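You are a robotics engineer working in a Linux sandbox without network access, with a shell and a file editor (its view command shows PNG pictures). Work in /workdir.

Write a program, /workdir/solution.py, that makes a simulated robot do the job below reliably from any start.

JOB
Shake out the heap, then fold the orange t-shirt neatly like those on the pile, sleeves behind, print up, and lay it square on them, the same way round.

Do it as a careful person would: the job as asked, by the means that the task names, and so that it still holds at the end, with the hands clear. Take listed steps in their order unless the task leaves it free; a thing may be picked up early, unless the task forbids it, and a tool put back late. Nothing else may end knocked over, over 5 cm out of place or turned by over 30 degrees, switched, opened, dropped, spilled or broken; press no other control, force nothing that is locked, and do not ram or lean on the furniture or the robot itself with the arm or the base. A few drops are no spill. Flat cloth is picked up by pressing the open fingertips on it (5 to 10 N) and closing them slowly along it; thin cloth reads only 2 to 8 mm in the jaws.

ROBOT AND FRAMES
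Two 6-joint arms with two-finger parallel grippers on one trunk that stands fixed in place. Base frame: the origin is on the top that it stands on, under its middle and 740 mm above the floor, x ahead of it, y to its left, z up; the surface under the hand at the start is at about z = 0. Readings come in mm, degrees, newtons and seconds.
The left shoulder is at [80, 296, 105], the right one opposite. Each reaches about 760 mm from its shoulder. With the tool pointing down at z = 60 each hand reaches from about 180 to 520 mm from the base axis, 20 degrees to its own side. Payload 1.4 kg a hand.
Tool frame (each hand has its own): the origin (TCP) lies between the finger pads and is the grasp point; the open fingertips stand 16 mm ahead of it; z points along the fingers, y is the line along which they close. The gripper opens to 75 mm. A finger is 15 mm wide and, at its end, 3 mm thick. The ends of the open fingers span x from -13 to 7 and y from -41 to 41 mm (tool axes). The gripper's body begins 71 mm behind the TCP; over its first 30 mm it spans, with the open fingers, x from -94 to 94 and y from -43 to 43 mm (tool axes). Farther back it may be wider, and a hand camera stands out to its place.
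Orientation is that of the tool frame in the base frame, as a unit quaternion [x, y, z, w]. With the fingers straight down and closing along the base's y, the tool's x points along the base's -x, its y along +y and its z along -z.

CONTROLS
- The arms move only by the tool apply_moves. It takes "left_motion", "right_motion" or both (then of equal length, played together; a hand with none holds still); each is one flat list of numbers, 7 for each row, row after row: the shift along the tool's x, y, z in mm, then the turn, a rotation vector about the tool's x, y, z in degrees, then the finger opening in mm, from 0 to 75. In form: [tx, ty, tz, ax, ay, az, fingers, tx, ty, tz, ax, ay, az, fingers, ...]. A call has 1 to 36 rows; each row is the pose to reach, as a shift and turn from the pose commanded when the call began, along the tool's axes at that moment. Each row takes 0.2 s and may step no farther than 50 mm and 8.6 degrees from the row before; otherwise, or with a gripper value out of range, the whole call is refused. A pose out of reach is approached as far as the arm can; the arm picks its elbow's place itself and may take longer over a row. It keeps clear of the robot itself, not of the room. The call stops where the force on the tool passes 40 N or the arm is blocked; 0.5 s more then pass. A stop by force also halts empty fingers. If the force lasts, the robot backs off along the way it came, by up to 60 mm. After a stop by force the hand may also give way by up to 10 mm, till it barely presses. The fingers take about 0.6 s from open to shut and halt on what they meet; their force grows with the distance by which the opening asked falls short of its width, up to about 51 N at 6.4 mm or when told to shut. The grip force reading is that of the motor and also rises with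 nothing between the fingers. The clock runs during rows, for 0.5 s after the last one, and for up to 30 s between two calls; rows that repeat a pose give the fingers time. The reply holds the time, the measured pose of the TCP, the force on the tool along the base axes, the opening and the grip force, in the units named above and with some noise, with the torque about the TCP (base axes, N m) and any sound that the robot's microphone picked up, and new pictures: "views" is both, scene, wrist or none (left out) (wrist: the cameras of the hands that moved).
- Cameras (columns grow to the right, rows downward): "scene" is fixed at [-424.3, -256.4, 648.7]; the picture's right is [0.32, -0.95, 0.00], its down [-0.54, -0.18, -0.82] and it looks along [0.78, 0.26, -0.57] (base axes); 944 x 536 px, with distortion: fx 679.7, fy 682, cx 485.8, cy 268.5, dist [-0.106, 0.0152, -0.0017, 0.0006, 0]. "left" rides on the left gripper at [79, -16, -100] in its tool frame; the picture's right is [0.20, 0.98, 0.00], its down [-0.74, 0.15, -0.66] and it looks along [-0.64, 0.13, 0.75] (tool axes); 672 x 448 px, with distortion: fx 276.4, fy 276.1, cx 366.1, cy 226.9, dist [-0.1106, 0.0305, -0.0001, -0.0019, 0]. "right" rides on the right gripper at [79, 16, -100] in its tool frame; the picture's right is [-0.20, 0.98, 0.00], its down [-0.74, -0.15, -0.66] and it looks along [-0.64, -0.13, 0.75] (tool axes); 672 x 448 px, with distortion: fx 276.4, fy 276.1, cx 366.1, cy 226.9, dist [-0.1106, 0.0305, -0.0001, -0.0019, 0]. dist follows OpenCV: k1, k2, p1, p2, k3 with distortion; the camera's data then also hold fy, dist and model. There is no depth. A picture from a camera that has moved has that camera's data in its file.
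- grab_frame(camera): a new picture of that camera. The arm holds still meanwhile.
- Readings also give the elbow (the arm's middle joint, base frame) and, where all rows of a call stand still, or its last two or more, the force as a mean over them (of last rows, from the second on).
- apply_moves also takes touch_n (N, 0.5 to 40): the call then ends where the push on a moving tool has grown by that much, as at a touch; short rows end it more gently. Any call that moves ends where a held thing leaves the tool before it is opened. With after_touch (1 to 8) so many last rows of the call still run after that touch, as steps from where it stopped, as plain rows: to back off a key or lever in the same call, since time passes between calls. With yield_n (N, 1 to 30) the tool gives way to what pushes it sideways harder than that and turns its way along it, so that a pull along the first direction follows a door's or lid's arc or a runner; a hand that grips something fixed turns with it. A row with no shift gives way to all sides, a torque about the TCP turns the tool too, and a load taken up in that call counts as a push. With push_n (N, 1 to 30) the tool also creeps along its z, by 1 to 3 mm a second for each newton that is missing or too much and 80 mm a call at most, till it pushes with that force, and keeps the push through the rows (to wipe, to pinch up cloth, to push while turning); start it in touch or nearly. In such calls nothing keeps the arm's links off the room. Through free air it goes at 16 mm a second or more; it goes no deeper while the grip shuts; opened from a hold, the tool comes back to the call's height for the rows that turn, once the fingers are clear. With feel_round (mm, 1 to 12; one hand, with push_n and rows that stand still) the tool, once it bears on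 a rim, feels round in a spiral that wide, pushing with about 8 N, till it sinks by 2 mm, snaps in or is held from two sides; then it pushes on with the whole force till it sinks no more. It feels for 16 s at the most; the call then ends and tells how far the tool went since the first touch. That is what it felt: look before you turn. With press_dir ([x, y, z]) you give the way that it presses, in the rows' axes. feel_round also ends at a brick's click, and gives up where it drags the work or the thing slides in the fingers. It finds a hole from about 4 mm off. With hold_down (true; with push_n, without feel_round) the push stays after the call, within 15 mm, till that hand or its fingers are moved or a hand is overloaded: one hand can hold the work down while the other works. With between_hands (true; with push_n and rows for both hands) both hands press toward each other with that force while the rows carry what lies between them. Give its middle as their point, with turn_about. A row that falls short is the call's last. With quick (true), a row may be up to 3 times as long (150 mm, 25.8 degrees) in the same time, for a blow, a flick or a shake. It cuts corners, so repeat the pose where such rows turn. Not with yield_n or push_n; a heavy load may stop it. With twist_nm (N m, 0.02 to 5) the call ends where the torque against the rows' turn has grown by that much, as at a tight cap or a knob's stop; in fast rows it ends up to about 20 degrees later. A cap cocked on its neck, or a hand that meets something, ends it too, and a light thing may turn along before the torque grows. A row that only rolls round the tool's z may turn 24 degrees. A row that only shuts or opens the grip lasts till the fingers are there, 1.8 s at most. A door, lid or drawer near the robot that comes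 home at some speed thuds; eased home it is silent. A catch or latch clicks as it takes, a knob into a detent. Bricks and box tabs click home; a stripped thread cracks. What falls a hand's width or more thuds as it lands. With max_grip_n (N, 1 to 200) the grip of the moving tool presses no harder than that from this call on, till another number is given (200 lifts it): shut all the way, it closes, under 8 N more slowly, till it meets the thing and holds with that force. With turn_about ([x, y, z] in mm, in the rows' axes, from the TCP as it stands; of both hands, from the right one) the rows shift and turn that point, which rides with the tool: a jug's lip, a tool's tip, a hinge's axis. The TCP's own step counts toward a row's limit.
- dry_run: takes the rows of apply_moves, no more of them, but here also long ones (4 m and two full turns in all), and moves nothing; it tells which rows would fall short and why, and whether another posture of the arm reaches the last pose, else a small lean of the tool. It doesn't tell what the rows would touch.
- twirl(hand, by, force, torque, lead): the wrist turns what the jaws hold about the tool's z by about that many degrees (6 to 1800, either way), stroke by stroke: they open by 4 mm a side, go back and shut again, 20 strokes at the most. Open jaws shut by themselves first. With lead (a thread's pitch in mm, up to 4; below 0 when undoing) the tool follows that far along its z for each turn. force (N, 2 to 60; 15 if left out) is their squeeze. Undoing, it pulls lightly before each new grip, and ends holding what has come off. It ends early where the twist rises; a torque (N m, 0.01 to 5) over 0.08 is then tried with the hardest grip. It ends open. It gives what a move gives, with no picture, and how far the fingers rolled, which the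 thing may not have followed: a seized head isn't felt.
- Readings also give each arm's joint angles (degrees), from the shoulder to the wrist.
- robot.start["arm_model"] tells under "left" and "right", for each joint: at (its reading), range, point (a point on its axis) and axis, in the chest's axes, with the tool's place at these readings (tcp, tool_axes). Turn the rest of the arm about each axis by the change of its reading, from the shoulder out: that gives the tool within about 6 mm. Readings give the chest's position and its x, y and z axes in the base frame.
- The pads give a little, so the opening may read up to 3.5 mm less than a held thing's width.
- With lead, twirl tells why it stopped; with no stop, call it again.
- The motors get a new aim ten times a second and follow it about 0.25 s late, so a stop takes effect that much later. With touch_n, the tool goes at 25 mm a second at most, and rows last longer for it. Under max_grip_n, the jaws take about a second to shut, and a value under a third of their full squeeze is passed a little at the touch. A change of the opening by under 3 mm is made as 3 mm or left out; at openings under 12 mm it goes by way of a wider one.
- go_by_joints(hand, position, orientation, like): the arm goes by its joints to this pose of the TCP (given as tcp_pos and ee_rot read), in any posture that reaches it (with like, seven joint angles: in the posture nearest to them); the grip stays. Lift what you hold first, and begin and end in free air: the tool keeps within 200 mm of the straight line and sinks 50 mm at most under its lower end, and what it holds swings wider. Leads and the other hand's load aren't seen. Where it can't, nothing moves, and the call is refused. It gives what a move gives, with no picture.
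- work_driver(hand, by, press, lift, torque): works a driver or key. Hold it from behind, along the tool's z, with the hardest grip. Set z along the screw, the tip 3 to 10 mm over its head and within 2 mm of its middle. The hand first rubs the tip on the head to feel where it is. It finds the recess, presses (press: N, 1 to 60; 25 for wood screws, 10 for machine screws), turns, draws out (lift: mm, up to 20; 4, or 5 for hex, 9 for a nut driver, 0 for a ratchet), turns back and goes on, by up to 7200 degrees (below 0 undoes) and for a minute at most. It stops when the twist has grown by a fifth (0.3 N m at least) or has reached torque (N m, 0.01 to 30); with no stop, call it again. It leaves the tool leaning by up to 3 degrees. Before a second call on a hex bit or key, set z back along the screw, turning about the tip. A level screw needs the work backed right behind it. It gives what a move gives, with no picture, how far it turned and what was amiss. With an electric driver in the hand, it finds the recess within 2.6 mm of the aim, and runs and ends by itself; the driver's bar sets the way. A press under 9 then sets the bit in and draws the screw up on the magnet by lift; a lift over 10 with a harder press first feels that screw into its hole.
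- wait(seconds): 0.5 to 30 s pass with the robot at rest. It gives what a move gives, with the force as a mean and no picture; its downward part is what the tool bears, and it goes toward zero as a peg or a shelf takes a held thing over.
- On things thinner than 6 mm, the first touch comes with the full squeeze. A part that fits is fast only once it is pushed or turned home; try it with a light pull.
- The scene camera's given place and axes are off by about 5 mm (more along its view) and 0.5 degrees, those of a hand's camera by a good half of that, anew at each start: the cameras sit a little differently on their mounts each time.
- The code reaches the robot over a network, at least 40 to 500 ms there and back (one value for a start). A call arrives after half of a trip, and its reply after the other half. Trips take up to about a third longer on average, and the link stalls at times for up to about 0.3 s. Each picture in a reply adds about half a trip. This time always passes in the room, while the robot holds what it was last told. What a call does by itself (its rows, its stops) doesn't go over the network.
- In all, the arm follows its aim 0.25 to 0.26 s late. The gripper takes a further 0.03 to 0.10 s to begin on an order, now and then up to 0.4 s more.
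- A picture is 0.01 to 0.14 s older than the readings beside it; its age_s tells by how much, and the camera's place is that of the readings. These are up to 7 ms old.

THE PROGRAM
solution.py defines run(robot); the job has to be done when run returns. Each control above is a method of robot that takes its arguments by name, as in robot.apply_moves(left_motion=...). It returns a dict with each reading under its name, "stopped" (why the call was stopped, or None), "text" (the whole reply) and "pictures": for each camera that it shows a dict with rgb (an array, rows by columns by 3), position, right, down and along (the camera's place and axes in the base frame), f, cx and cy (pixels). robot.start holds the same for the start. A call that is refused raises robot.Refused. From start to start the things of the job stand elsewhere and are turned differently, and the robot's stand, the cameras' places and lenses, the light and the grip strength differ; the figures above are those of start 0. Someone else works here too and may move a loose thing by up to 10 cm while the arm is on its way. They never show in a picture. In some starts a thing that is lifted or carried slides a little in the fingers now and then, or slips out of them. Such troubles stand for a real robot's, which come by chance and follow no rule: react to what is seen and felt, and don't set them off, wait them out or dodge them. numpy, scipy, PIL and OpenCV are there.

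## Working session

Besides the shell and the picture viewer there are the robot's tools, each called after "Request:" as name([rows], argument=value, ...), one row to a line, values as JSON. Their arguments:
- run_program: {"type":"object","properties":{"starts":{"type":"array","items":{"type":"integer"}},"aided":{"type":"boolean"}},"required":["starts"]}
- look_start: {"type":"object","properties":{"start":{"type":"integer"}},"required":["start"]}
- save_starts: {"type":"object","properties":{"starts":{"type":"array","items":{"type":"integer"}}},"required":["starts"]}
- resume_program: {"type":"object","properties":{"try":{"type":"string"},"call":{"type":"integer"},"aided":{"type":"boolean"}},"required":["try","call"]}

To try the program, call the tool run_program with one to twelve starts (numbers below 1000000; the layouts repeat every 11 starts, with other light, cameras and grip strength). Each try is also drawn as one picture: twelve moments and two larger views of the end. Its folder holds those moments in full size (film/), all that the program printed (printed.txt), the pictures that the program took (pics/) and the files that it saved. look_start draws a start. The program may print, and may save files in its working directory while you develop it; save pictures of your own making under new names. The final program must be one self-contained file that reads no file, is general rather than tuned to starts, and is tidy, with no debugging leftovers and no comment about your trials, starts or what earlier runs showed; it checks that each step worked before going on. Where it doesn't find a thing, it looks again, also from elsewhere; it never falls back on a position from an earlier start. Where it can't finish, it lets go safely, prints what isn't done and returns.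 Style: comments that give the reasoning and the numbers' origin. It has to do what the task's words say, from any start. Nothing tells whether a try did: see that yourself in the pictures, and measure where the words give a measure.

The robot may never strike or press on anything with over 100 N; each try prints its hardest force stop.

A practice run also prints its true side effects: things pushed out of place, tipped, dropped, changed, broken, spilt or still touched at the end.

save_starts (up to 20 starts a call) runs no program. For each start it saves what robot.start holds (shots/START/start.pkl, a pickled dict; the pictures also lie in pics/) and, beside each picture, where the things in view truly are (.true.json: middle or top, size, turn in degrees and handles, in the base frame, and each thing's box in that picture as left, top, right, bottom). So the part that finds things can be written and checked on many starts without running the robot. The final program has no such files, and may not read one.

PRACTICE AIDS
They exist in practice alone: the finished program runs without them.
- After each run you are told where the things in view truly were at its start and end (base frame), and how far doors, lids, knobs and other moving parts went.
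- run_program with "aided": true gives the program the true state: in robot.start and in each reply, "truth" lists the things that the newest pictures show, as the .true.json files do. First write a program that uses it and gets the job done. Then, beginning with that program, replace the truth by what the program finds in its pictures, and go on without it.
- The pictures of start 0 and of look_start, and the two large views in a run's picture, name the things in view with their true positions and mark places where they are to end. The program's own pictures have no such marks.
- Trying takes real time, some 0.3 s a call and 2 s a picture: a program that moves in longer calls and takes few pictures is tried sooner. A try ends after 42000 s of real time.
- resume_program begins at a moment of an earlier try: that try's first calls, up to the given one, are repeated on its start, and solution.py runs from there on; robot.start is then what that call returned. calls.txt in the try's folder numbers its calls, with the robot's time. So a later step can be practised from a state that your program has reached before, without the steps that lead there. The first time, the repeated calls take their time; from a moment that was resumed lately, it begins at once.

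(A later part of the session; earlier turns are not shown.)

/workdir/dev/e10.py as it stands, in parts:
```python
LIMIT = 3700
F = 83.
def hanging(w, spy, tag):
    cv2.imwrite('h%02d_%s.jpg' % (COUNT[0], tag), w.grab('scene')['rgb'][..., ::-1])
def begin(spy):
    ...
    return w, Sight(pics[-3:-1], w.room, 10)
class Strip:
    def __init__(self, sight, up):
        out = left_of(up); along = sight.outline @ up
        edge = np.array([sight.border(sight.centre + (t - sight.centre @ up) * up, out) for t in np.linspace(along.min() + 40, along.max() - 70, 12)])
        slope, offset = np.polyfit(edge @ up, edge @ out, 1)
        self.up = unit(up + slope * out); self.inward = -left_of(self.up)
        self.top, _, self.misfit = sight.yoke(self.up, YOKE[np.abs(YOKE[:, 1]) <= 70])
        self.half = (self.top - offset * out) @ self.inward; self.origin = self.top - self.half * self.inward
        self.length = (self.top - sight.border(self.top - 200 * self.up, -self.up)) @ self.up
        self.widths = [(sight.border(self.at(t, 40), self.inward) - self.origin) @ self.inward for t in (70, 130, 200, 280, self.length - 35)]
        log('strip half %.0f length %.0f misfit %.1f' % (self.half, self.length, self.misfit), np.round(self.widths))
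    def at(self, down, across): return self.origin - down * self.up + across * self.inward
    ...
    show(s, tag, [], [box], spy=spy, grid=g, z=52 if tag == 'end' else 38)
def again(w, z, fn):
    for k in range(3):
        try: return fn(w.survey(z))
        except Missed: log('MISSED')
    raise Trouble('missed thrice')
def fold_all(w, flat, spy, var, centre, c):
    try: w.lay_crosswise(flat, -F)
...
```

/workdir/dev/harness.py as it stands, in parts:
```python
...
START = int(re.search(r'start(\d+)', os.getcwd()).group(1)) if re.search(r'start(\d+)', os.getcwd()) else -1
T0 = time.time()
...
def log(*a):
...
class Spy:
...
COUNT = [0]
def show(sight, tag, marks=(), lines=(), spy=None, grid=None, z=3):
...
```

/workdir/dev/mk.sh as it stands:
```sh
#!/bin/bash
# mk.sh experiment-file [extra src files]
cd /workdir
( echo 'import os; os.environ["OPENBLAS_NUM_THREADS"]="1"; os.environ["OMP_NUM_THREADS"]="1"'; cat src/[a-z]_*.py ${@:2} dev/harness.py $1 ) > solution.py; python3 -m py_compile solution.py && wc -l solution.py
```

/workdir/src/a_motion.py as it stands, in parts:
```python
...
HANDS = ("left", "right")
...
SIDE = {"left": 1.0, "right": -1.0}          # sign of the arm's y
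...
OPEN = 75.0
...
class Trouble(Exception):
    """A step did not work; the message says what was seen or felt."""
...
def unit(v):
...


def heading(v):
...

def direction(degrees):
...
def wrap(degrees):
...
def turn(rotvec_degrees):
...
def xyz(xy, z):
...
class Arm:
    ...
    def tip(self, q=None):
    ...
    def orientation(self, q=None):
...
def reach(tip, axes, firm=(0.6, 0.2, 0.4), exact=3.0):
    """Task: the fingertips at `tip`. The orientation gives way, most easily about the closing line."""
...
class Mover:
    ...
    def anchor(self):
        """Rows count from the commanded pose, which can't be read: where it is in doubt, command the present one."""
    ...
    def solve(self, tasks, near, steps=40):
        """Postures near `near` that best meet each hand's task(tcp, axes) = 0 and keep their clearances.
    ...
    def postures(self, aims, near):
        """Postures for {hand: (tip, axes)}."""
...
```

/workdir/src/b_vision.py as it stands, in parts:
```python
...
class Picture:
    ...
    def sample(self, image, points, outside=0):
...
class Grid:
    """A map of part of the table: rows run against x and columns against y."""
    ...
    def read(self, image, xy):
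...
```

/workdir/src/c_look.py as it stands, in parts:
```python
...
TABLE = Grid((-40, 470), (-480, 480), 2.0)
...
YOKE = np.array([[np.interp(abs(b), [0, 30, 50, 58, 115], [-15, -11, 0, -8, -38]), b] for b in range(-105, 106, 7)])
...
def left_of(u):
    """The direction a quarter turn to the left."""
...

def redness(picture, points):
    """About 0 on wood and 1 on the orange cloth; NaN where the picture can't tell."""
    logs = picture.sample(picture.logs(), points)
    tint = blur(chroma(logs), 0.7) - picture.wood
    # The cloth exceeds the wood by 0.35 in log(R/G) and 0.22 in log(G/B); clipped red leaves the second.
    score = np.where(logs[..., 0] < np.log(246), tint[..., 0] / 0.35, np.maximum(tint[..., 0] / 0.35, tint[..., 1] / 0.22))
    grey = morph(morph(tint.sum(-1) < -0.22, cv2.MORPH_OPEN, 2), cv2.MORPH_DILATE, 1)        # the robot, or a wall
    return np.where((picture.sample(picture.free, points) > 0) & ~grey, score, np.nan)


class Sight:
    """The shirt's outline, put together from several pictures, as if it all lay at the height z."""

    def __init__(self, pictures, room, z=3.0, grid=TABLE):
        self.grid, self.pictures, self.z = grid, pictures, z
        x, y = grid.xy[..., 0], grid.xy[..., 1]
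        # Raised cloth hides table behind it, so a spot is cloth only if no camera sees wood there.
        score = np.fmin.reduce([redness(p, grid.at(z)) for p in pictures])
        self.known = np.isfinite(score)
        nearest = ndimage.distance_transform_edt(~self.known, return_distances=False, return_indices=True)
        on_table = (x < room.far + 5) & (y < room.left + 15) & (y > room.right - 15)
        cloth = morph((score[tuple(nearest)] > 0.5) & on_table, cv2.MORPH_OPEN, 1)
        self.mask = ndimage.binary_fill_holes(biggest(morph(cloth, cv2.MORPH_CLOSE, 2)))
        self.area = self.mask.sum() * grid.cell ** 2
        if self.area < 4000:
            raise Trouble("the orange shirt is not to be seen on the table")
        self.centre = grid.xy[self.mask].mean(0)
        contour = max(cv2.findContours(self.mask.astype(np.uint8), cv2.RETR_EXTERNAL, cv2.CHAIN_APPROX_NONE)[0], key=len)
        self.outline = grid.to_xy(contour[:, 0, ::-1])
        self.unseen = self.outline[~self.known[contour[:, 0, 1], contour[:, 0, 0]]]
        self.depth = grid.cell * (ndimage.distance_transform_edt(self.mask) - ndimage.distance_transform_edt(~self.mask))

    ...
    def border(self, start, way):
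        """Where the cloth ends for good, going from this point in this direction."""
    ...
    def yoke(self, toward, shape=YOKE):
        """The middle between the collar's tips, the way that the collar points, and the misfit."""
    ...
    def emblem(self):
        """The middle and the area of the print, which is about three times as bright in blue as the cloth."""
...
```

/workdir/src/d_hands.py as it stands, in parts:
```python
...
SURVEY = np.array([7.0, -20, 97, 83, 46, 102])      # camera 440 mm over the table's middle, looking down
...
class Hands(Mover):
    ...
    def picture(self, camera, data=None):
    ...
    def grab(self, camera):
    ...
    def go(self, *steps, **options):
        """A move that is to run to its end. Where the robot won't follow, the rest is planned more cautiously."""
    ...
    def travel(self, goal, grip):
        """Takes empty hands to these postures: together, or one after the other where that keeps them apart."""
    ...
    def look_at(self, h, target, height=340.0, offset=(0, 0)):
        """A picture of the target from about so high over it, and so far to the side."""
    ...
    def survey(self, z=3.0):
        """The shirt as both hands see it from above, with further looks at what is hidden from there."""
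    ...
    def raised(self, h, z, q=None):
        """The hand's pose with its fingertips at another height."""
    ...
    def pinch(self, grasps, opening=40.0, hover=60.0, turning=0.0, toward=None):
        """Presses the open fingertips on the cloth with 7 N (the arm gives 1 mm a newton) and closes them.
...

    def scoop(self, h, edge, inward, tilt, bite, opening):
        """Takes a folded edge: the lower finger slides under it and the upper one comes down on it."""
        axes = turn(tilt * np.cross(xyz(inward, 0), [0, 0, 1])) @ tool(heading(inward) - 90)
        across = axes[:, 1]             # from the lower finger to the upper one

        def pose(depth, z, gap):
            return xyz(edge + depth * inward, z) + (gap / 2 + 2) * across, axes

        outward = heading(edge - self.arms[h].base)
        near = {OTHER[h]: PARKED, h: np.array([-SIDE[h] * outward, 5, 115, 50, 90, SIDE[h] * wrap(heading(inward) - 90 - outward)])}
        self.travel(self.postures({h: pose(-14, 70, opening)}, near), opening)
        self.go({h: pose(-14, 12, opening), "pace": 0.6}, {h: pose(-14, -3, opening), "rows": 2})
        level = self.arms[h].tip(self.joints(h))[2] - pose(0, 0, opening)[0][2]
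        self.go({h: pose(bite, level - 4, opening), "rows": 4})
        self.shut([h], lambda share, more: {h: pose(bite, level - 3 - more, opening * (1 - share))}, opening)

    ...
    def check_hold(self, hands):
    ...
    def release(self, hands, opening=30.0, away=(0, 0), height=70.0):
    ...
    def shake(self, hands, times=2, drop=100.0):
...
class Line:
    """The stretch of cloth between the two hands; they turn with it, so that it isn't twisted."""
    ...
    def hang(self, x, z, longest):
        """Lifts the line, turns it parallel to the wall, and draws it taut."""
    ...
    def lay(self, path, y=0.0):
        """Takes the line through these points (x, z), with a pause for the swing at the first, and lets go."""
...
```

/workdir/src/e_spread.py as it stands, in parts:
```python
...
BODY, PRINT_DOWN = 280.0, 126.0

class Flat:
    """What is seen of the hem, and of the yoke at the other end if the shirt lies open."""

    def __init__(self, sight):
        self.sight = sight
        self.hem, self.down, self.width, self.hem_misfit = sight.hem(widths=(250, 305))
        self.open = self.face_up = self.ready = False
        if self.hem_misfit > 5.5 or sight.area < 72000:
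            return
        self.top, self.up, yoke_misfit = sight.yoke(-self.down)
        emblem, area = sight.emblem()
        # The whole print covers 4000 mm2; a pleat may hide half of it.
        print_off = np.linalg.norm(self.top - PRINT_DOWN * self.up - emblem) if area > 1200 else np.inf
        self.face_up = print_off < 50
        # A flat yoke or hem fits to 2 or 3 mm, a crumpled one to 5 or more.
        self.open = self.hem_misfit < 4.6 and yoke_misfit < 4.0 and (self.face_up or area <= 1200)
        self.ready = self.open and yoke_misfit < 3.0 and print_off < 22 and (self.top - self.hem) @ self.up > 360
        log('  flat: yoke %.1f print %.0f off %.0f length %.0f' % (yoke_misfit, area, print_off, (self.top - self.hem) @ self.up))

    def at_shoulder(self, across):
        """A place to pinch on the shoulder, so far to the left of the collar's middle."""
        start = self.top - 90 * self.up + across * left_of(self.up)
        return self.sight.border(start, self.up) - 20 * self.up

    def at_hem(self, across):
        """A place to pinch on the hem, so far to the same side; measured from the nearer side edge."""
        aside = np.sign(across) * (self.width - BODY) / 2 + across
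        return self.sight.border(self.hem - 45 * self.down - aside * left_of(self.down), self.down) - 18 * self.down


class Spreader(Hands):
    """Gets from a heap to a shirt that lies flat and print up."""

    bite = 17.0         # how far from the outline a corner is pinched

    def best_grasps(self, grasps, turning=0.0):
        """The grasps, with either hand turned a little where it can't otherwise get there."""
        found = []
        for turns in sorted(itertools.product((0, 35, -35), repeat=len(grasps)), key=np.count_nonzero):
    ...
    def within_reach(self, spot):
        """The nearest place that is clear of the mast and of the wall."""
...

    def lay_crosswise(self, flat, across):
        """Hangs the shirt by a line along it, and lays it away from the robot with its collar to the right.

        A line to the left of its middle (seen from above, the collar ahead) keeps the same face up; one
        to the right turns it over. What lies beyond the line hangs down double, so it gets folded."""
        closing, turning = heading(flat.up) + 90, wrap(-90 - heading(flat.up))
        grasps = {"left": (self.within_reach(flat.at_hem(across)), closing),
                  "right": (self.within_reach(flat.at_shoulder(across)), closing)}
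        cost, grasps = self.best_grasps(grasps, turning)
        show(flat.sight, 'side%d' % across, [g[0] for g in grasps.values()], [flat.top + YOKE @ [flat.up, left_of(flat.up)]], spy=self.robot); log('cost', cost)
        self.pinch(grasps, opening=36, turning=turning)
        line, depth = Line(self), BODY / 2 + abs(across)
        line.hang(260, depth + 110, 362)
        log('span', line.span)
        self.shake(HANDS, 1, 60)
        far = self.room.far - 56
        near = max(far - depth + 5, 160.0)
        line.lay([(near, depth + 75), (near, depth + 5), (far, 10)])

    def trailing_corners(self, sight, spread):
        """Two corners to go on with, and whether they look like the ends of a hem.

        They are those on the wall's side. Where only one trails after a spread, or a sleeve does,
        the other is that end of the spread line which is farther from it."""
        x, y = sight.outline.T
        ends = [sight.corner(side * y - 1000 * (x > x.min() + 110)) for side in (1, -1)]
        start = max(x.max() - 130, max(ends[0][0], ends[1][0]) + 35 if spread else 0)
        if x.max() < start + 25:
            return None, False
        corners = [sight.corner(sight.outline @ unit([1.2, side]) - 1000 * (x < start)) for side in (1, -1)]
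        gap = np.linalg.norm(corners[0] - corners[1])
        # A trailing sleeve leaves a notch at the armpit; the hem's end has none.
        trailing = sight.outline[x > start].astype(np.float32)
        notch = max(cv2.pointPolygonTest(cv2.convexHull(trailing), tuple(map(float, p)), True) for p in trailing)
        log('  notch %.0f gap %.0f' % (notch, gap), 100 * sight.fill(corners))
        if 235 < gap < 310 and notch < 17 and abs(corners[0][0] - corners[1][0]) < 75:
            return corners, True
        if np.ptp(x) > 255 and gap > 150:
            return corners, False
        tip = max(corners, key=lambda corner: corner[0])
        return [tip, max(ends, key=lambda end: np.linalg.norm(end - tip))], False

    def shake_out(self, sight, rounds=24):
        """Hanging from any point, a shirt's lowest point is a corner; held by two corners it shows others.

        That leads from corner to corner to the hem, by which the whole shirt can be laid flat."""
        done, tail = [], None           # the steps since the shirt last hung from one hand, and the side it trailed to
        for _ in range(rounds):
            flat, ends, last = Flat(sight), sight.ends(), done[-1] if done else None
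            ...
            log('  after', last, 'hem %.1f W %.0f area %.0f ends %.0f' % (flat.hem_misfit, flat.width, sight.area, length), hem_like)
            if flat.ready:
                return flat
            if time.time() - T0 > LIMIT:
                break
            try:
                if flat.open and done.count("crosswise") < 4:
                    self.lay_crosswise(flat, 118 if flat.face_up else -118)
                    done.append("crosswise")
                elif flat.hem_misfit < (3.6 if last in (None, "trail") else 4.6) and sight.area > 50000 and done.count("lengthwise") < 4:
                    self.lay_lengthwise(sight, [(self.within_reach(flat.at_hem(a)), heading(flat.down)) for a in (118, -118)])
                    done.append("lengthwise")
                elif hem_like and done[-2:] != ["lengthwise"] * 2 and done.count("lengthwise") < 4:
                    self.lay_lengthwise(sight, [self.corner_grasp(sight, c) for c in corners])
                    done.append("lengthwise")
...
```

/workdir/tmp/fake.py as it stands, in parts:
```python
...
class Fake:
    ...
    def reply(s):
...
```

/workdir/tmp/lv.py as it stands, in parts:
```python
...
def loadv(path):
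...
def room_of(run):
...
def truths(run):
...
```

```bash
cd /workdir/tmp; cat > t27.py <<'E'
from lv import *
for run in sorted(glob.glob('/workdir/runs/016_*'))+sorted(glob.glob('/workdir/runs/013_*')):
    room=room_of(run)
    for k,(tag,t) in truths(run).items():
        if not t or 'neck' not in t or tag in('end','pile','packet'): continue
        try: s=Sight(loadv(run+'/v%02d.pkl'%k),room,3)
        except Exception: continue
        if s.area<70000: continue
        hem,down,W,hm=s.hem(widths=(200,305))
        if hm>5.5: print(run[-11:],k,tag,'no hem %.1f open %.2f'%(hm,t['lies_open'])); continue
        e,a=s.emblem(); out=[]
        for sel in (YOKE[:,1]>-200,YOKE[:,1]>=-70,YOKE[:,1]<=70):
            top,up,m=s.yoke(-down,YOKE[sel]); out.append('%.1f e%3.0f a%3.0f'%(m,np.linalg.norm(top-15*up-t['neck'][:2]),wrap(heading(up)-heading(-down)))+(' p%3.0f'%np.linalg.norm(top-126*up-e) if a>0 else '     '))
        C=np.array(t['own_corners'])[:2,:2]
        print(run[-11:],k,'%-8s'%tag,'open %.2f area %3.0f hem %.1f W %.0f herr %3.0f len %.0f print %4.0f |'%(t['lies_open'],s.area/1e3,hm,W,np.linalg.norm(C.mean(0)-hem),(top-hem)@up,a),' | '.join(out))
E
time python3 t27.py
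```

```text
/016_start0 8 side-118 open 0.72 area  89 hem 2.5 W 277 herr  15 len 318 print    0 | 2.6 e  3 a -4      | 2.3 e  6 a -5      | 1.9 e  5 a -2     
/016_start0 9 side-83  open 0.75 area  92 hem 2.1 W 256 herr   5 len 381 print 3332 | 2.2 e  1 a -4 p 18 | 1.6 e  1 a -4 p 18 | 2.1 e  2 a -2 p 14
/016_start0 10 fold1    open 0.67 area  83 hem 2.0 W 222 herr  17 len 387 print    0 | 3.4 e 11 a -4      | 3.5 e  7 a -1      | 1.8 e 11 a -4     
016_start10 7 hem      open 0.63 area  73 hem 2.8 W 282 herr   9 len 259 print    0 | 5.3 e 50 a-24      | 4.0 e 50 a-24      | 5.5 e143 a -6     
016_start13 5 side118  open 0.74 area  92 hem 2.6 W 284 herr   6 len 314 print 3844 | 3.0 e  6 a  6 p  5 | 2.9 e  5 a  4 p  2 | 3.1 e  6 a  6 p  5
016_start13 6 side118  open 0.80 area 101 hem 2.4 W 260 herr   5 len 390 print 3768 | 3.7 e  5 a -5 p  6 | 3.3 e  4 a -1 p  6 | 3.1 e  3 a -5 p  8
016_start13 7 side-83  open 0.81 area 101 hem 2.2 W 245 herr   6 len 391 print 3976 | 1.8 e  2 a  1 p  2 | 1.4 e  3 a  1 p  4 | 1.9 e  3 a  2 p  2
016_start13 8 fold1    open 0.66 area  83 hem 2.1 W 222 herr  17 len 390 print    0 | 3.0 e  6 a -4      | 3.2 e  7 a -6      | 1.9 e  6 a -4     
016_start13 9 strip    open 0.58 area  72 hem 4.5 W 204 herr 372 len 388 print    0 | 5.0 e375 a  5      | 4.5 e375 a  5      | 4.5 e375 a  9     
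016_start15 3 side118  open 0.62 area  76 hem 2.2 W 291 herr  10 len 267 print 1996 | 2.0 e  3 a -6 p 25 | 2.1 e  4 a -5 p 25 | 1.9 e  3 a -6 p 25
016_start15 4 hem      open 0.82 area 101 hem 1.9 W 258 herr   5 len 386 print 3452 | 4.0 e  6 a -8 p 19 | 3.5 e  8 a  0 p 10 | 2.5 e  6 a -8 p 19
/016_start2 4 side118  open 0.72 area  89 hem 2.6 W 292 herr   4 len 307 print 4160 | 2.0 e  6 a -3 p  7 | 2.1 e  5 a -3 p  6 | 1.8 e  5 a -3 p  6
/016_start2 5 hem      open 0.78 area  96 hem 2.5 W 265 herr   3 len 381 print 3796 | 4.1 e  3 a -4 p  2 | 2.6 e  3 a -4 p  2 | 3.5 e  9 a-11 p 20
/016_start2 6 hem      open 0.65 area  79 hem 2.5 W 265 herr  34 len 330 print    0 | 5.4 e 14 a-10      | 4.3 e 15 a  9      | 4.2 e 14 a-10     
/016_start2 7 hem      open 0.71 area  86 hem 2.9 W 277 herr  26 len 309 print    0 | 4.2 e 34 a  8      | 4.5 e 57 a 22      | 4.9 e 77 a 17     
/016_start3 7 side-118 open 0.70 area  86 hem 2.3 W 293 herr   4 len 302 print    0 | 1.7 e  1 a -1      | 1.7 e  1 a -2      | 1.5 e  1 a -1     
/016_start3 8 side-83  open 0.75 area  91 hem 2.0 W 257 herr   3 len 384 print 2944 | 1.7 e  1 a -2 p 16 | 1.6 e  1 a -2 p 17 | 1.6 e  1 a -2 p 16
/016_start3 9 fold1    open 0.69 area  85 hem 2.1 W 224 herr  24 len 393 print    0 | 2.6 e  4 a -2      | 2.7 e  4 a -2      | 1.3 e  6 a -2     
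/016_start5 3 side-118 open 0.62 area  75 hem 1.8 W 290 herr  14 len 255 print  900 | 2.5 e  5 a -9 p 32 | 1.7 e  6 a-10 p 33 | 2.7 e  5 a -8 p 32
/016_start5 7 hem      open 0.62 area  75 hem 4.0 W 282 herr  32 len 260 print    0 | 5.1 e173 a -4      | 4.3 e188 a -4      | 4.8 e162 a  2     
/016_start6 6 hem      open 0.65 area  79 hem 2.8 W 286 herr   8 len 281 print    0 | 4.3 e 13 a -3      | 4.9 e 15 a -5      | 3.5 e 11 a -1     
/016_start6 7 side-118 open 0.68 area  83 hem 2.0 W 282 herr   9 len 295 print    0 | 1.7 e  3 a  0      | 1.9 e  2 a  0      | 1.7 e  3 a  0     
/016_start7 6 hem      open 0.60 area  73 hem 3.3 W 262 herr  20 len 252 print    0 | 5.4 e 70 a 13      | 4.9 e 86 a 21      | 4.2 e 70 a 13     
/016_start7 7 side-118 open 0.76 area  93 hem 2.6 W 275 herr   4 len 331 print    0 | 1.7 e  4 a  7      | 1.8 e  4 a  6      | 1.5 e  4 a  7     
/016_start8 7 side-118 open 0.72 area  89 hem 3.2 W 278 herr  10 len 310 print    0 | 1.9 e  3 a -5      | 1.8 e  2 a -6      | 1.4 e  4 a -5     
/016_start8 8 side-83  open 0.73 area  90 hem 2.6 W 252 herr   4 len 384 print 3660 | 1.6 e  1 a -4 p 14 | 1.4 e  1 a -5 p 15 | 1.6 e  1 a -4 p 13
/016_start8 9 fold1    open 0.66 area  82 hem 2.3 W 224 herr  18 len 384 print    0 | 3.5 e  4 a -4      | 3.5 e  3 a -2      | 2.4 e  5 a -5     
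/016_start9 6 side118  open 0.65 area  80 hem 4.2 W 267 herr  39 len 315 print 3592 | 3.8 e  3 a 16 p 35 | 2.2 e  3 a 16 p 35 | 4.5 e 17 a  6 p 16
/016_start9 7 side-83  open 0.78 area  98 hem 2.7 W 254 herr  24 len 383 print 4060 | 2.2 e  7 a -1 p  3 | 2.3 e  7 a -2 p  2 | 2.0 e  7 a -1 p  3
/016_start9 8 fold1    open 0.68 area  84 hem 2.1 W 213 herr  22 len 393 print    0 | 2.8 e  8 a -3      | 2.8 e  7 a -3      | 1.7 e  8 a -3     
/013_start0 6 trail    open 0.68 area  85 hem 3.9 W 205 herr 299 len 325 print    0 | 5.9 e309 a  5      | 5.6 e346 a-24      | 4.9 e344 a-24     
013_start10 6 spread   open 0.62 area  77 hem 4.4 W 294 herr  33 len 264 print    0 | 4.5 e168 a  6      | 4.5 e180 a  4      | 4.6 e155 a 12     
013_start10 7 spread   open 0.61 area  75 hem 5.3 W 259 herr 197 len 275 print 3468 | 7.0 e186 a -7 p 74 | 6.6 e213 a 14 p 71 | 6.2 e197 a 23 p 52
013_start10 8 lay365   open 0.63 area  75 hem 2.9 W 282 herr  30 len 287 print    0 | 5.7 e 24 a -4      | 5.1 e 16 a -9      | 5.7 e113 a  6     
/013_start3 7 lay335   open 0.61 area  75 hem 3.9 W 276 herr  30 len 271 print 2348 | 2.2 e  2 a  8 p 11 | 1.6 e  3 a  9 p 13 | 1.7 e  2 a  7 p  9
/013_start3 8 trail    open 0.75 area  93 hem 4.1 W 283 herr  40 len 308 print    0 | 3.7 e103 a  0      | 4.1 e104 a -2      | 2.7 e103 a  0     
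/013_start5 5 faceup   open 0.72 area  88 hem 3.1 W 276 herr   6 len 309 print 3900 | 2.6 e  1 a  8 p 21 | 2.1 e  1 a  8 p 21 | 2.8 e  1 a  9 p 22
/013_start7 7 lay365   open 0.76 area  94 hem 2.3 W 283 herr   5 len 326 print    0 | 3.7 e 12 a -8      | 3.7 e  6 a -5      | 3.6 e  7 a -8     
/013_start7 8 lay365   open 0.75 area  92 hem 3.3 W 275 herr  14 len 326 print    0 | 3.0 e  8 a  3      | 3.3 e  8 a  3      | 3.3 e  7 a  3     
/013_start7 9 lay335   open 0.77 area  94 hem 2.8 W 273 herr   7 len 328 print    0 | 2.2 e  5 a  0      | 2.2 e  7 a -1      | 2.1 e  5 a  0     
/013_start8 6 lay335   open 0.76 area  94 hem 3.2 W 286 herr  11 len 322 print    0 | 2.0 e  4 a -2      | 2.1 e  4 a -2      | 2.1 e  4 a -2     
/013_start8 7 lay365   open 0.74 area  90 hem 3.9 W 270 herr  41 len 314 print 1540 | 4.5 e 91 a  1 p 63 | 3.5 e 83 a -3 p 63 | 5.2 e 78 a -2 p 55
/013_start8 8 lay365   open 0.64 area  79 hem 3.4 W 269 herr  30 len 319 print    0 | 5.4 e 64 a 21      | 5.4 e 71 a-24      | 4.8 e 63 a 18     
real	0m32.507s
user	0m28.331s
sys	0m4.857s
```

```bash
cd /workdir; cp -r src tmp/src_016; python3 - <<'E'
import re
p='src/e_spread.py'; s=open(p).read()
a=s.index('class Flat:'); b=s.index('class Spreader')
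s=s[:a]+'''class Flat:
    """What is seen of the hem, and of the yoke at the other end if the shirt lies open."""

    def __init__(self, sight):
        self.sight = sight
        self.hem, self.down, self.width, self.hem_misfit = sight.hem(widths=(240, 305))
        self.open = self.face_up = False
        if self.hem_misfit > 4.6 or sight.area < 72000:
            return
        # Either shoulder may be tucked under. A flat yoke fits to 2 or 3 mm, a crumpled one to 4 or more.
        self.top, self.up, misfit = min((sight.yoke(-self.down, YOKE[side * YOKE[:, 1] <= 70]) for side in (1, -1)),
                                        key=lambda fit: fit[2])
        emblem, area = sight.emblem()
        # The whole print covers 4000 mm2; a pleat may hide much of it.
        self.face_up = area > 500 and np.linalg.norm(self.top - PRINT_DOWN * self.up - emblem) < 45
        self.open = misfit < 3.7 and (self.top - self.hem) @ self.up > 270 and (self.face_up or area <= 500)
        log('  flat: yoke %.1f print %.0f up %s length %.0f' % (misfit, area, self.face_up, (self.top - self.hem) @ self.up))

    def at_shoulder(self, across):
        """A place to pinch on the shoulder, so far to the left of the collar's middle."""
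        start = self.top - 100 * self.up + across * left_of(self.up)
        return self.sight.border(start, self.up) - 20 * self.up

    def at_hem(self, across):
        """A place to pinch on the hem, so far to the same side.

        It is measured from the nearer side edge; but an edge along the wall was held, and may be folded."""
        left = -left_of(self.down)
        side = -np.sign(left[0]) if abs(left[0]) > 0.7 else np.sign(across)
        aside = np.clip(side * (self.width - BODY) / 2 + across, 12 - self.width / 2, self.width / 2 - 12)
        return self.sight.border(self.hem - 45 * self.down + aside * left, self.down) - 18 * self.down


'''+s[b:]
a=s.index('    def lay_crosswise'); b=s.index('    def trailing_corners')
s=s[:a]+'''    def lay_crosswise(self, flat, across):
        """Hangs the shirt by a line along it, and lays it away from the robot with its collar to the left.

        A line to the right of its middle (seen from above, the collar ahead) keeps the same face up, and
        what lies beyond the line gets folded under. A line to the left turns the shirt over."""
        closing, turning = heading(flat.up) + 90, wrap(90 - heading(flat.up))
        grasps = {"left": (self.within_reach(flat.at_shoulder(across)), closing),
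                  "right": (self.within_reach(flat.at_hem(across)), closing)}
        cost, grasps = self.best_grasps(grasps, turning)
        show(flat.sight, 'side%d' % across, [g[0] for g in grasps.values()], [flat.top + YOKE @ [flat.up, left_of(flat.up)]], spy=self.robot); log('cost', cost)
        self.pinch(grasps, opening=34 if abs(across) < 110 else 28, turning=turning)
        line, depth = Line(self), BODY / 2 + abs(across)
        line.hang(260, depth + 110, 362)
        log('span', line.span)
        self.shake(HANDS, 1, 60)
        far = self.room.far - 58
        near = max(far - depth - 10, 160.0)
        line.lay([(near, depth + 75), (near, depth + 5), (far, 10)], 25)

'''+s[b:]
s=s.replace('''            if flat.ready:
                return flat''','''            if flat.open and flat.face_up:
                return flat''')
s=s.replace('''                if flat.open and done.count("crosswise") < 4:
                    self.lay_crosswise(flat, 118 if flat.face_up else -118)''','''                if flat.open and done.count("crosswise") < 3:
                    self.lay_crosswise(flat, 128)''')
s=s.replace('''and sight.area > 50000 and done.count("lengthwise") < 4:''','''and sight.area > 50000 and fresh:''')
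s=s.replace('''elif hem_like and done[-2:] != ["lengthwise"] * 2 and done.count("lengthwise") < 4:''','''elif hem_like and fresh:''')
s=s.replace('''            if time.time() - T0 > LIMIT:''','''            fresh = done[-2:] != ["lengthwise"] * 2 and done.count("lengthwise") < 4
            if time.time() - T0 > LIMIT:''')
s=s.replace("notch < 17 and abs(corners[0][0] - corners[1][0]) < 75","notch < 17 and abs(corners[0][0] - corners[1][0]) < 95")
open(p,'w').write(s)
E
grep -n "notch" runs/016_start11/log.txt; cd tmp; cat > t28.py <<'E'
from lv import *
ns['log']=print
run='/workdir/runs/016_start11'; s=Sight(loadv(run+'/v06.pkl'),room_of(run),3)
print(Spreader.trailing_corners(None,s,True), s.hem(), truths(run)[6])
E
python3 t28.py
```

```text
71:  notch 18 gap 263 [35.4 32.9]
89:  notch 8 gap 263 [28.  32.1]
107:  notch 24 gap 75 [29.5 29.8]
128:  notch 2 gap 4 [28.1 29.4]
  notch 8 gap 263 [28.  32.1]
([array([330.,  86.]), array([ 160., -216.])], False) (array([300.4, -42.4]), array([ 1. , -0.2]), np.float64(267.8604961032242), np.float32(6.923813)) ('spread', {'top_z': 42.0, 'own_corners': [[331.0, 90.0, 2.0], [247.0, -157.0, 5.0], [169.0, -197.0, 1.0], [200.0, 210.0, 6.0]], 'lies_open': 0.47, 'neck': [176.0, -16.0, 6.0]})
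```

```bash
cd /workdir; python3 - <<'E'
p='src/c_look.py'; s=open(p).read()
s=s.replace('''def redness(picture, points):''','''def redness(picture, points, on_pile=False):''')
s=s.replace('''    return np.where((picture.sample(picture.free, points) > 0) & ~grey, score, np.nan)''','''    return np.where((picture.sample(picture.free, points) > 0) & (on_pile | ~grey), score, np.nan)''')
s=s.replace('''z=3.0, grid=TABLE):''','''z=3.0, grid=TABLE, on_pile=False):''').replace("redness(p, grid.at(z))","redness(p, grid.at(z), on_pile)")
open(p,'w').write(s)
p='src/d_hands.py'; s=open(p).read()
s=s.replace('''    def scoop(self, h, edge, inward, tilt, bite, opening):
        """Takes a folded edge: the lower finger slides under it and the upper one comes down on it."""''','''    def scoop(self, h, edge, inward, tilt, bite, opening, floor=0.0):
        """Takes a folded edge: the lower finger slides under it and the upper one comes down on it."""''')
s=s.replace('''        self.travel(self.postures({h: pose(-14, 70, opening)}, near), opening)
        self.go({h: pose(-14, 12, opening), "pace": 0.6}, {h: pose(-14, -3, opening), "rows": 2})''','''        self.travel(self.postures({h: pose(-14, floor + 70, opening)}, near), opening)
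        self.go({h: pose(-14, floor + 12, opening), "pace": 0.6}, {h: pose(-14, floor - 3, opening), "rows": 2})''')
open(p,'w').write(s)
E
python3 - <<'E'
s=open('/workdir/dev/e10.py').read()
head=s[s.index('def hanging'):s.index('class Strip')]
open('/workdir/dev/base.py','w').write(head+'''def again(w, z, fn):
    for k in range(3):
        try: return fn(w.survey(z))
        except Missed: log('MISSED')
    raise Trouble('missed thrice')
''')
E
cat > dev/e11.py <<'E'
LIMIT = 4300
F = 84.
class Strip:
    """collar to the left; `at` counts down from the collar's tips and in from the far edge"""
    def __init__(self, sight):
        up = direction(90); out = -left_of(up); along = sight.outline @ up
        edge = np.array([sight.border(sight.centre + (t - sight.centre @ up) * up, out) for t in np.linspace(along.min() + 30, along.max() - 70, 12)])
        slope, offset = np.polyfit(edge @ up, edge @ out, 1)
        self.up = unit(up + slope * out); self.inward = left_of(self.up)
        self.top, way, self.misfit = sight.yoke(self.up, YOKE[np.abs(YOKE[:, 1]) <= 70])
        self.half = (self.top - offset * out) @ self.inward; self.origin = self.top - self.half * self.inward
        self.length = (self.top - sight.border(self.top - 200 * self.up, -self.up)) @ self.up
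        self.widths = [(sight.border(self.at(t, 40), self.inward) - self.origin) @ self.inward for t in (60, 100, 140, 200, 280, self.length - 30)]
        e, a = sight.emblem()
        log('strip half %.0f length %.0f misfit %.1f way %.0f bow %.1f' % (self.half, self.length, self.misfit, heading(way) - heading(self.up), np.abs(edge @ out - slope * (edge @ up) - offset).max()), np.round(self.widths), 'print', a, (e - self.origin) @ self.inward if a else '')
    def at(self, down, across): return self.origin - down * self.up + across * self.inward
def second_fold(w, s, spy, var):
    st = Strip(s); W = np.clip(st.half + F, 164, 178); n, u = st.inward, st.up
    spots = {'left': s.border(st.at(100, W), u) - 20 * u, 'right': s.border(st.at(300, W), -u) + 18 * u}
    cost, gs = w.best_grasps({h: (p, heading(n)) for h, p in spots.items()}); log('cost', cost)
    show(s, 'fold1', list(spots.values()) + [st.top], [[st.at(0, 0), st.at(st.length, 0), st.at(st.length, W), st.at(0, W)]], spy=spy)
    w.pinch(gs, opening=34)
    a = {h: w.arms[h].tip()[:2] + SIDE[h] * 2 * u for h in HANDS}; R = {h: w.arms[h].orientation() for h in HANDS}
    top = {'left': (138, 136), 'right': (100, 98)} if 't' in var else dict.fromkeys(HANDS, (125, 128))
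    def at(f, g, pace=.6): return {**{h: (xyz(a[h] - f * top[h][0] * n, 10 + g * (top[h][1] - 10)), R[h]) for h in HANDS}, 'pace': pace}
    w.go(at(.2, .3), at(1, 1, .7), {'hold': HANDS, 'rows': 1}); w.check_hold(HANDS); hanging(w, spy, 'fold2')
    w.go(at(.8, .9), at(0.03, 0.02)); w.check_hold(HANDS); w.release(HANDS, 28)
def half_fold(w, s, spy, var):
    st = Strip(s); u, n = st.up, st.inward; D = 205; H = 50 if 'L' in var else 110 if 'H' in var else 80
    mid = st.at(D, 80); spots = {'left': s.border(mid, -n) + 14 * n, 'right': s.border(mid, n) - 14 * n}
    cost, gs = w.best_grasps({h: (p, heading(n)) for h, p in spots.items()}); log('cost', cost)
    show(s, 'strip', list(spots.values()), spy=spy); w.pinch(gs, opening=40)
    a = {h: w.arms[h].tip()[:2] - SIDE[h] * 2 * n for h in HANDS}; R = {h: w.arms[h].orientation() for h in HANDS}
    rest = st.length - D; T = 2 * rest - 24 - .7 * H + 40
    path = [(.1 * H, .5 * H), (.3 * H, H)] + [(t, H) for t in np.linspace(.3 * H, T - 90, 4)[1:]] + [(T - 30, 26), (T, 12)]
    q = {h: w.arms[h].q for h in HANDS}; steps = []
    for t, z in path:
        q = w.solve({h: reach(xyz(a[h] - t * u, z), w.arms[h].orientation(q[h]) if 0 else R[h], (1.5, .1, .6)) for h in HANDS}, q)[0]
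        steps.append({**q, 'straight': True, 'pace': .55})
    w.go(*steps[:4]); w.check_hold(HANDS); hanging(w, spy, 'half'); w.go(*steps[4:]); w.check_hold(HANDS); w.release(HANDS, 28)
class Packet:
    def __init__(self, sight, up):
        xy = sight.grid.xy[sight.mask]; best = None
        for u in direction(heading(up) + np.arange(-40, 41, 1.)).T:
            low, high = np.percentile(xy @ np.array([u, left_of(u)]).T, [1, 99], axis=0)
            if best is None or np.prod(high - low) < best[0]: best = (np.prod(high - low), u, low, high)
        _, self.up, low, high = best; self.size = (high - low) / .98 + 3; self.centre = (low + high) / 2 @ [self.up, left_of(self.up)]
        log('packet', self.centre, '%.0f' % heading(self.up), self.size, 'fill %.2f' % (sight.area / np.prod(self.size)))
    def box(self): return self.centre + np.array([[-1, -1], [-1, 1], [1, 1], [1, -1]]) * self.size / 2 @ [self.up, left_of(self.up)]
def tow_plan(w, pk, goal, goal_up, leads, scale=1.):
    best = None; t = np.linspace(0, 1, 41)[:, None]
    for lead in leads:
        d = np.min(pk.size / 2 / (np.abs(direction(lead)) + 1e-6)) - 12; behind = scale * (72 ** 2 / d + d) - d
        e0, e1 = direction(heading(pk.up) + lead), direction(heading(goal_up) + lead); a0, a1 = pk.centre - behind * e0, goal - behind * e1; D = np.linalg.norm(a1 - a0)
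        for k0, k1 in itertools.product((.15, .3, .45, .6, .8, 1.), (.05, .1, .2, .3, .45, .6)):
            p = [a0, a0 + k0 * D * e0, a1 - k1 * D * e1, a1]
            axle = (1 - t) ** 3 * p[0] + 3 * t * (1 - t) ** 2 * p[1] + 3 * t * t * (1 - t) * p[2] + t ** 3 * p[3]
            e = unit((1 - t) ** 2 * (p[1] - p[0]) + 2 * t * (1 - t) * (p[2] - p[1]) + t * t * (p[3] - p[2]))
            yaw = np.degrees(np.unwrap(np.arctan2(e[:, 1], e[:, 0]))) - lead; up = direction(yaw).T; centre = axle + behind * e
            far = centre[:, 0] + np.abs(up) @ pk.size / 2 - (w.room.far - 10)
            cost = 3 * np.maximum(far, 0).max() ** 2
            for foot, r in ((w.arms['right'].base, 62), (w.arms['left'].base, 62), (np.zeros(2), 62)):
                rel = foot - centre; gap = np.linalg.norm(np.maximum(np.abs(np.c_[(rel * up).sum(1), (rel * left_of(up)).sum(1)]) - pk.size / 2, 0), axis=1)
                cost += 3 * np.maximum(r - gap, 0).max() ** 2
            step = np.linalg.norm(np.diff(axle, axis=0), axis=1) + 1e-6; near = np.linalg.norm(centre - goal, axis=1)[1:] < 200
            cost += (np.diff(yaw) ** 2 / step * (1 + 5 * near)).sum()
            if best is None or cost < best[0]: best = (cost, lead, centre + d * e, yaw, centre, d)
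    log('tow plan cost %.0f lead %.0f' % best[:2]); return best
def side_shot(w, spy, tag):
    hanging(w, spy, tag); cv2.imwrite('h%02d_%s_r.jpg' % (COUNT[0], tag), w.grab('right')['rgb'][..., ::-1])
def let_go(w, h):
    back = -w.arms[h].orientation()[:, 2]; tip = w.arms[h].tip(); R = w.arms[h].orientation()
    w.go({h: (tip + [0, 0, 6], R), 'grip': 24., 'rows': 3}, {h: (tip + 45 * back + [0, 0, 6], R), 'pace': .4}, {h: (tip + 45 * back + [0, 0, 90], R)})
def tow(w, s, pk, goal, goal_up, leads, top, lift, tilt, spy, scale=1.):
    h = 'right'; cost, lead, grip, yaw, centre, d = tow_plan(w, pk, goal, goal_up, leads, scale); e = direction(heading(pk.up) + lead)
    edge = s.border(pk.centre, e); show(s, 'packet', [edge], [pk.box(), np.vstack([grip, grip[::-1]])], spy=spy, z=12)
    w.scoop(h, edge, -e, tilt, 14, 58); w.check_hold([h]); R = w.arms[h].orientation(); g0 = w.arms[h].tip()[:2]
    rel = (g0 - pk.centre) @ e; log('grip at %.0f planned %.0f' % (rel, d)); steps = []; lefts = []
    along = np.r_[0, np.cumsum(np.linalg.norm(np.diff(grip, axis=0), axis=1))]; pick = [0]
    for k in range(1, 41):
        if along[k] - along[pick[-1]] > 45 or abs(yaw[k] - yaw[pick[-1]]) > 10 or k == 40: pick.append(k)
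    for k in pick[1:]:
        e = direction(yaw[k] + lead); left = along[-1] - along[k]; tip = centre[k] + rel * e
        gap = np.linalg.norm(tip - goal)
        z = min(np.interp(left, [0, 90], [top + 16, top + lift]), np.interp(gap, [190, 270], [top + lift, 25])) if top else 22 - 8 * (k == 40)
        steps.append({h: (xyz(tip, z), turn([0, 0, yaw[k] - yaw[0]]) @ R), 'pace': .55}); lefts.append(left); log('   ', tip, '%.0f %.0f' % (z, yaw[k]))
    cut = [int(np.abs(np.array(lefts) - v).argmin()) + 1 for v in (300, 120)]
    w.go({h: w.raised(h, 22), 'pace': .5}, *steps[:cut[0]])
    if top: side_shot(w, spy, 'towA')
    if cut[1] > cut[0]: w.go(*steps[cut[0]:cut[1]])
    if top: side_shot(w, spy, 'towB')
    w.go(*steps[cut[1]:]); w.check_hold([h]); let_go(w, h)
def look_pile(w, spy, tag, centre, c, marks=()):
    ps = [w.look_at('right', xyz(centre, 40), 340, off) for off in (-70 * c, 70 * c)]; w.anchor()
    x, y = centre; box = centre + np.array([[-1, -1], [-1, 1], [1, 1], [1, -1]]) * [99.5, 90] @ [c, left_of(c)]
    s = Sight(ps, w.room, 52, Grid((x - 220, x + 220), (y - 220, y + 280), 2.0), True); pk = Packet(s, c)
    log('off', (pk.centre - centre) @ np.array([c, left_of(c)]).T, 'turn %.0f' % wrap(heading(pk.up) - heading(c)), [(t['name'][7:11], t['centre'], t['yaw']) for t in w.reply.get('truth', []) if 'folded' in t['name']])
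    show(s, tag, [], [box, pk.box()], spy=spy, grid=Grid((x - 200, x + 200), (y - 280, y + 280), 1.0), z=52); hanging(w, spy, tag)
    return s, pk
def nudge(w, s, pk, centre, c, spy, top=41):
    h = 'right'; u, l = pk.up, left_of(pk.up); want, spin = centre - pk.centre, np.radians(wrap(heading(c) - heading(u))); C = 72.; best = None
    if np.hypot(np.linalg.norm(want), 110 * spin) < 12: return False
    for out, side in ((-u, l), (l, u), (-l, u)):
        for t in (-55, -28, 0, 28, 55):
            edge = s.border(pk.centre + t * side, out); p = edge - 14 * out - pk.centre
            A = np.vstack([C * C * np.eye(2) + np.outer(p, p), 110 * left_of(p)]) / (C * C + p @ p); b = np.r_[want, 110 * spin]
            v = np.linalg.lstsq(A, b, rcond=None)[0]
            if v @ out < .35 * np.linalg.norm(v): continue
            miss = np.linalg.norm(A @ v - b) + .03 * abs(t)
            if best is None or miss < best[0]: best = (miss, edge, out, v, np.degrees((A @ v)[2] / 110))
    if best is None or best[0] > .8 * np.linalg.norm(b): log('no nudge helps'); return False
    miss, edge, out, v, spin = best; log('nudge', edge, out, v, '%.0f miss %.0f' % (spin, miss))
    w.scoop(h, edge, -out, 25, 14, 54, top); w.check_hold([h]); R = w.arms[h].orientation(); g = w.arms[h].tip()
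    w.go({h: (xyz(g[:2] + .2 * v, top + 22), R), 'pace': .4}, {h: (xyz(g[:2] + v + 3 * out, top + 16), turn([0, 0, spin]) @ R), 'pace': .35}); let_go(w, h)
    return True
def fold_all(w, flat, spy, var, centre, c):
    try: w.lay_crosswise(flat, -F)
    except Missed: again(w, 3, lambda s: w.lay_crosswise(Flat(s), -F))
    again(w, 6, lambda s: second_fold(w, s, spy, var))
    again(w, 8, lambda s: half_fold(w, s, spy, var)); s = w.survey(12); pk = Packet(s, direction(90)); hanging(w, spy, 'packet')
    place(w, s, pk, spy, var, centre, c)
def place(w, s, pk, spy, var, centre, c):
    lift = 100 if 'U' in var else 30 if 'D' in var else 55
    if 'S' in var:
        tow(w, s, pk, np.array([270., -200]), direction(heading(c) + 45), [180], 0, 0, 40, spy); s = w.survey(12); pk = Packet(s, direction(heading(c) + 45))
        tow(w, s, pk, centre + 6 * c, c, [-150], 41, lift, 40, spy, .85)
    else: tow(w, s, pk, centre + 6 * c, c, [180], 41, lift, 40, spy, .7 if 'k' in var else .9)
    for k in range(3):
        s, pk = look_pile(w, spy, 'end', centre, c)
        if k == 2 or not nudge(w, s, pk, centre, c, spy): break
def experiment(spy):
    var = VARIANTS[START]; log('variant', var)
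    w, s = begin(spy)
    pile = [t for t in spy.start['truth'] if 'blue' in t['name']][0]; c = direction(pile['yaw'] + 90); centre = np.array(pile['centre'][:2])
    fold_all(w, w.shake_out(s), spy, var, centre, c)
VARIANTS = {-1: 'tMS', 0: 'tM', 2: 'tLk', 3: 'HU', 5: 'tMD', 6: 'tHk', 7: 'LU', 8: 'MDk', 9: 'tLD', 10: 'tM', 11: 'Mk', 13: 'tMUk', 15: 'tHD', 24: 'Lk', 26: 'tM'}
E
dev/mk.sh dev/e11.py dev/base.py; cd tmp; cat > t29.py <<'E'
from lv import *
from fake import Fake
open('log.txt','w'); f=Fake(ns); spy=Spy(f); w=Spreader(spy); w.room.far=445; w.room.left=462; w.room.right=-740; f.room=w.room; t=time.time()
ns['show']=lambda *a,**k: None
ns['hanging']=lambda *a,**k: None
ns['side_shot']=lambda *a,**k: None
def view(run,k,z=3): return Sight(loadv('/workdir/runs/%s/v%02d.pkl'%(run,k)),w.room,z)
def T(name,fn):
    print('--',name); w.travel(dict.fromkeys(HANDS,SURVEY),OPEN); t0=f.t
    try: fn()
    except Exception: traceback.print_exc()
    print('   time %.0f'%(f.t-t0), [w.arms[h].tip().round() for h in HANDS])
def synth(centre,up,size,z=12,grid=TABLE):
    s=Sight.__new__(Sight); s.grid=grid; rel=grid.xy-centre; s.mask=(np.abs(rel@up)<size[0]/2)&(np.abs(rel@left_of(up))<size[1]/2); s.area=s.mask.sum()*4
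    s.depth=2*(ndimage.distance_transform_edt(s.mask)-ndimage.distance_transform_edt(~s.mask)); return s
if __name__=='__main__':
  for r,k in ((2,4),(13,5),(3,7),(7,7)):
    s=view('016_start%d'%r,k); fl=Flat(s); T('side %s'%fl.face_up,lambda: w.lay_crosswise(fl,-84 if fl.face_up else 128))
  s=view('012_start15',6,6); fl=Flat(s); print(fl.open,fl.face_up); T('fold1 again',lambda: w.lay_crosswise(fl,-84))
  for v in ('t',''): T('fold2',lambda: second_fold(w,s,spy,v))
  s=view('012_start15',7,8)
  for v in 'LH': T('half',lambda: half_fold(w,s,spy,v)); print([w.arms[h].orientation()[:,2].round(2) for h in HANDS])
  s=synth(np.array([295,-190.]),direction(90),(200,175)); pk=Packet(s,direction(90))
  for x,y,a in [(179,-508,-22),(134,-521,14),(220,-482,2),(80,-512,14),(214,-496,21)]:
    T('tow %d %d %d'%(x,y,a),lambda: tow(w,s,pk,np.array([x,y*1.]),direction(a),[180],41,55,40,spy,.9))
    cen=np.array([x,y*1.]); g=Grid((x - 220, x + 220), (y - 220, y + 280), 2.0)
    for off,da in (((10,-25),-10),((15,25),10),((25,0),0)):
        s2=synth(cen+off,direction(a+da),(200,175),grid=g); T('nudge',lambda: nudge(w,s2,Packet(s2,direction(a)),cen,direction(a),spy))
E
time python3 t29.py; grep -E "strip|cost|nudge" log.txt
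```

```text
1336 solution.py
-- side True
  crowd left row 0 of 14 9 idx 9 [299. 236. 109.]
  crowd right row 0 of 14 10 idx 9 [ 298. -237.  113.]
   time 24 [array([387., 204.,  80.]), array([ 387., -154.,   80.])]
-- side True
  crowd right row 27 of 30 8 idx 12 [396.  46.  96.]
  crowd left row 4 of 21 13 idx 24 [160. 204. 299.]
  crowd left row 5 of 21 11 idx 24 [160. 204. 299.]
  crowd left row 6 of 21 11 idx 24 [160. 204. 299.]
   time 23 [array([387., 204.,  80.]), array([ 387., -154.,   80.])]
-- side False
  crowd left row 16 of 18 7 idx 95 [ 166. -118.   73.]
  crowd right row 16 of 18 7 idx 93 [ 388. -138.   62.]
   time 21 [array([387., 204.,  80.]), array([ 387., -154.,   80.])]
-- side False
   time 24 [array([387., 204.,  80.]), array([ 387., -154.,   80.])]
True True
-- fold1 again
   time 21 [array([387., 204.,  80.]), array([ 387., -154.,   80.])]
-- fold2
   time 15 [array([216., 177.,  83.]), array([ 201., -144.,   82.])]
-- fold2
   time 15 [array([216., 177.,  82.]), array([ 202., -144.,   82.])]
-- half
   time 16 [array([ 345., -344.,   83.]), array([ 203., -334.,   82.])]
[array([ 0.4, -0.7, -0.6]), array([ 0.3,  0.4, -0.9])]
-- half
   time 15 [array([ 349., -302.,   81.]), array([ 207., -292.,   83.])]
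[array([ 0.3, -0.7, -0.7]), array([ 0.3,  0.4, -0.9])]
-- tow 179 -508 -22
   time 26 [array([242., 306., 228.]), array([  78., -469.,  184.])]
-- nudge
   time 13 [array([242., 306., 228.]), array([ 163., -420.,  186.])]
-- nudge
   time 13 [array([242., 306., 228.]), array([ 127., -576.,  185.])]
-- nudge
   time 12 [array([242., 306., 228.]), array([  70., -493.,  188.])]
-- tow 134 -521 14
   time 20 [array([242., 306., 228.]), array([  24., -545.,  181.])]
-- nudge
   time 12 [array([242., 306., 228.]), array([ 120., -435.,  190.])]
-- nudge
   time 13 [array([242., 306., 228.]), array([ 151., -607.,  185.])]
-- nudge
   time 12 [array([242., 306., 228.]), array([  24., -519.,  188.])]
-- tow 220 -482 2
   time 22 [array([242., 306., 228.]), array([ 108., -486.,  181.])]
-- nudge
   time 13 [array([242., 306., 228.]), array([ 194., -401.,  185.])]
-- nudge
   time 14 [array([242., 306., 228.]), array([ 202., -570.,  189.])]
-- nudge
   time 12 [array([242., 306., 228.]), array([ 115., -486.,  188.])]
-- tow 80 -512 14
   time 19 [array([242., 306., 228.]), array([ -30., -530.,  181.])]
-- nudge
   time 14 [array([242., 306., 228.]), array([  68., -449.,  191.])]
-- nudge
   time 14 [array([242., 306., 228.]), array([  97., -599.,  184.])]
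-- nudge
   time 12 [array([242., 306., 228.]), array([ -30., -510.,  188.])]
-- tow 214 -496 21
   time 19 [array([242., 306., 228.]), array([ 108., -532.,  181.])]
-- nudge
   time 12 [array([242., 306., 228.]), array([ 209., -398.,  189.])]
-- nudge
   time 12 [array([242., 306., 228.]), array([ 130., -571.,  186.])]
-- nudge
   time 12 [array([242., 306., 228.]), array([ 106., -508.,  188.])]
cost 81.71234697662734
cost 44.971753156977414
cost 54.89598894944833
cost 36.70483999431034
cost 145.24201432531365
strip half 96 length 388 misfit 2.2 way 1 bow 4.9 [254. 268. 259. 244. 240. 222.] print 4252.0 95.7907275266121
cost 1.2528027038101106e-09
strip half 96 length 388 misfit 2.2 way 1 bow 4.9 [254. 268. 259. 244. 240. 222.] print 4252.0 95.7907275266121
cost 1.2528027038101106e-09
strip half 102 length 393 misfit 3.6 way -2 bow 6.0 [164. 165. 164. 161. 161. 156.] print 4304.0 92.87377106779557
cost 212.87992723513509
strip half 102 length 393 misfit 3.6 way -2 bow 6.0 [164. 165. 164. 161. 161. 156.] print 4304.0 92.87377106779557
cost 212.87992723513509
tow plan cost 557 lead 180
nudge [ 210.3 -443.1] [0.5 0.9] [-20.6  26.9] 10 miss 4
nudge [ 174.4 -567.8] [-0.2 -1. ] [-27.  -22.2] -8 miss 2
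nudge [ 100.6 -498.3] [-0.9  0.4] [-24.9   2.6] -1 miss 3
tow plan cost 136 lead 180
nudge [ 136.3 -458.3] [-0.1  1. ] [-22.9  23.9] 8 miss 3
nudge [ 157.6 -587.9] [ 0.4 -0.9] [-25.  -25.4] -10 miss 6
nudge [  55.2 -518. ] [-1.  -0.2] [-24.9   0.8] 0 miss 2
tow plan cost 510 lead 180
nudge [ 242.  -421.8] [0.1 1. ] [-22.1  26.7] 10 miss 1
nudge [ 227.1 -547.1] [ 0.2 -1. ] [-30.3 -22.8] -11 miss 2
nudge [ 146. -482.] [-1. -0.] [-25.   -3.9] 2 miss 2
tow plan cost 88 lead 180
nudge [  82.3 -449.3] [-0.1  1. ] [-22.9  23.9] 8 miss 3
nudge [ 103.6 -578.9] [ 0.4 -0.9] [-25.  -25.4] -10 miss 6
nudge [   1.2 -509. ] [-1.  -0.2] [-24.9   0.8] 0 miss 2
tow plan cost 213 lead 180
nudge [ 236.3 -429.5] [-0.2  1. ] [-24.1  27.7] 11 miss 2
nudge [ 171.6 -567.6] [-0.9 -0.5] [-31.6 -16.6] -8 miss 7
nudge [ 136.7 -507.1] [-0.9 -0.4] [-25.1   1.3] -1 miss 1
real	0m29.354s
user	0m28.738s
sys	0m0.457s
```

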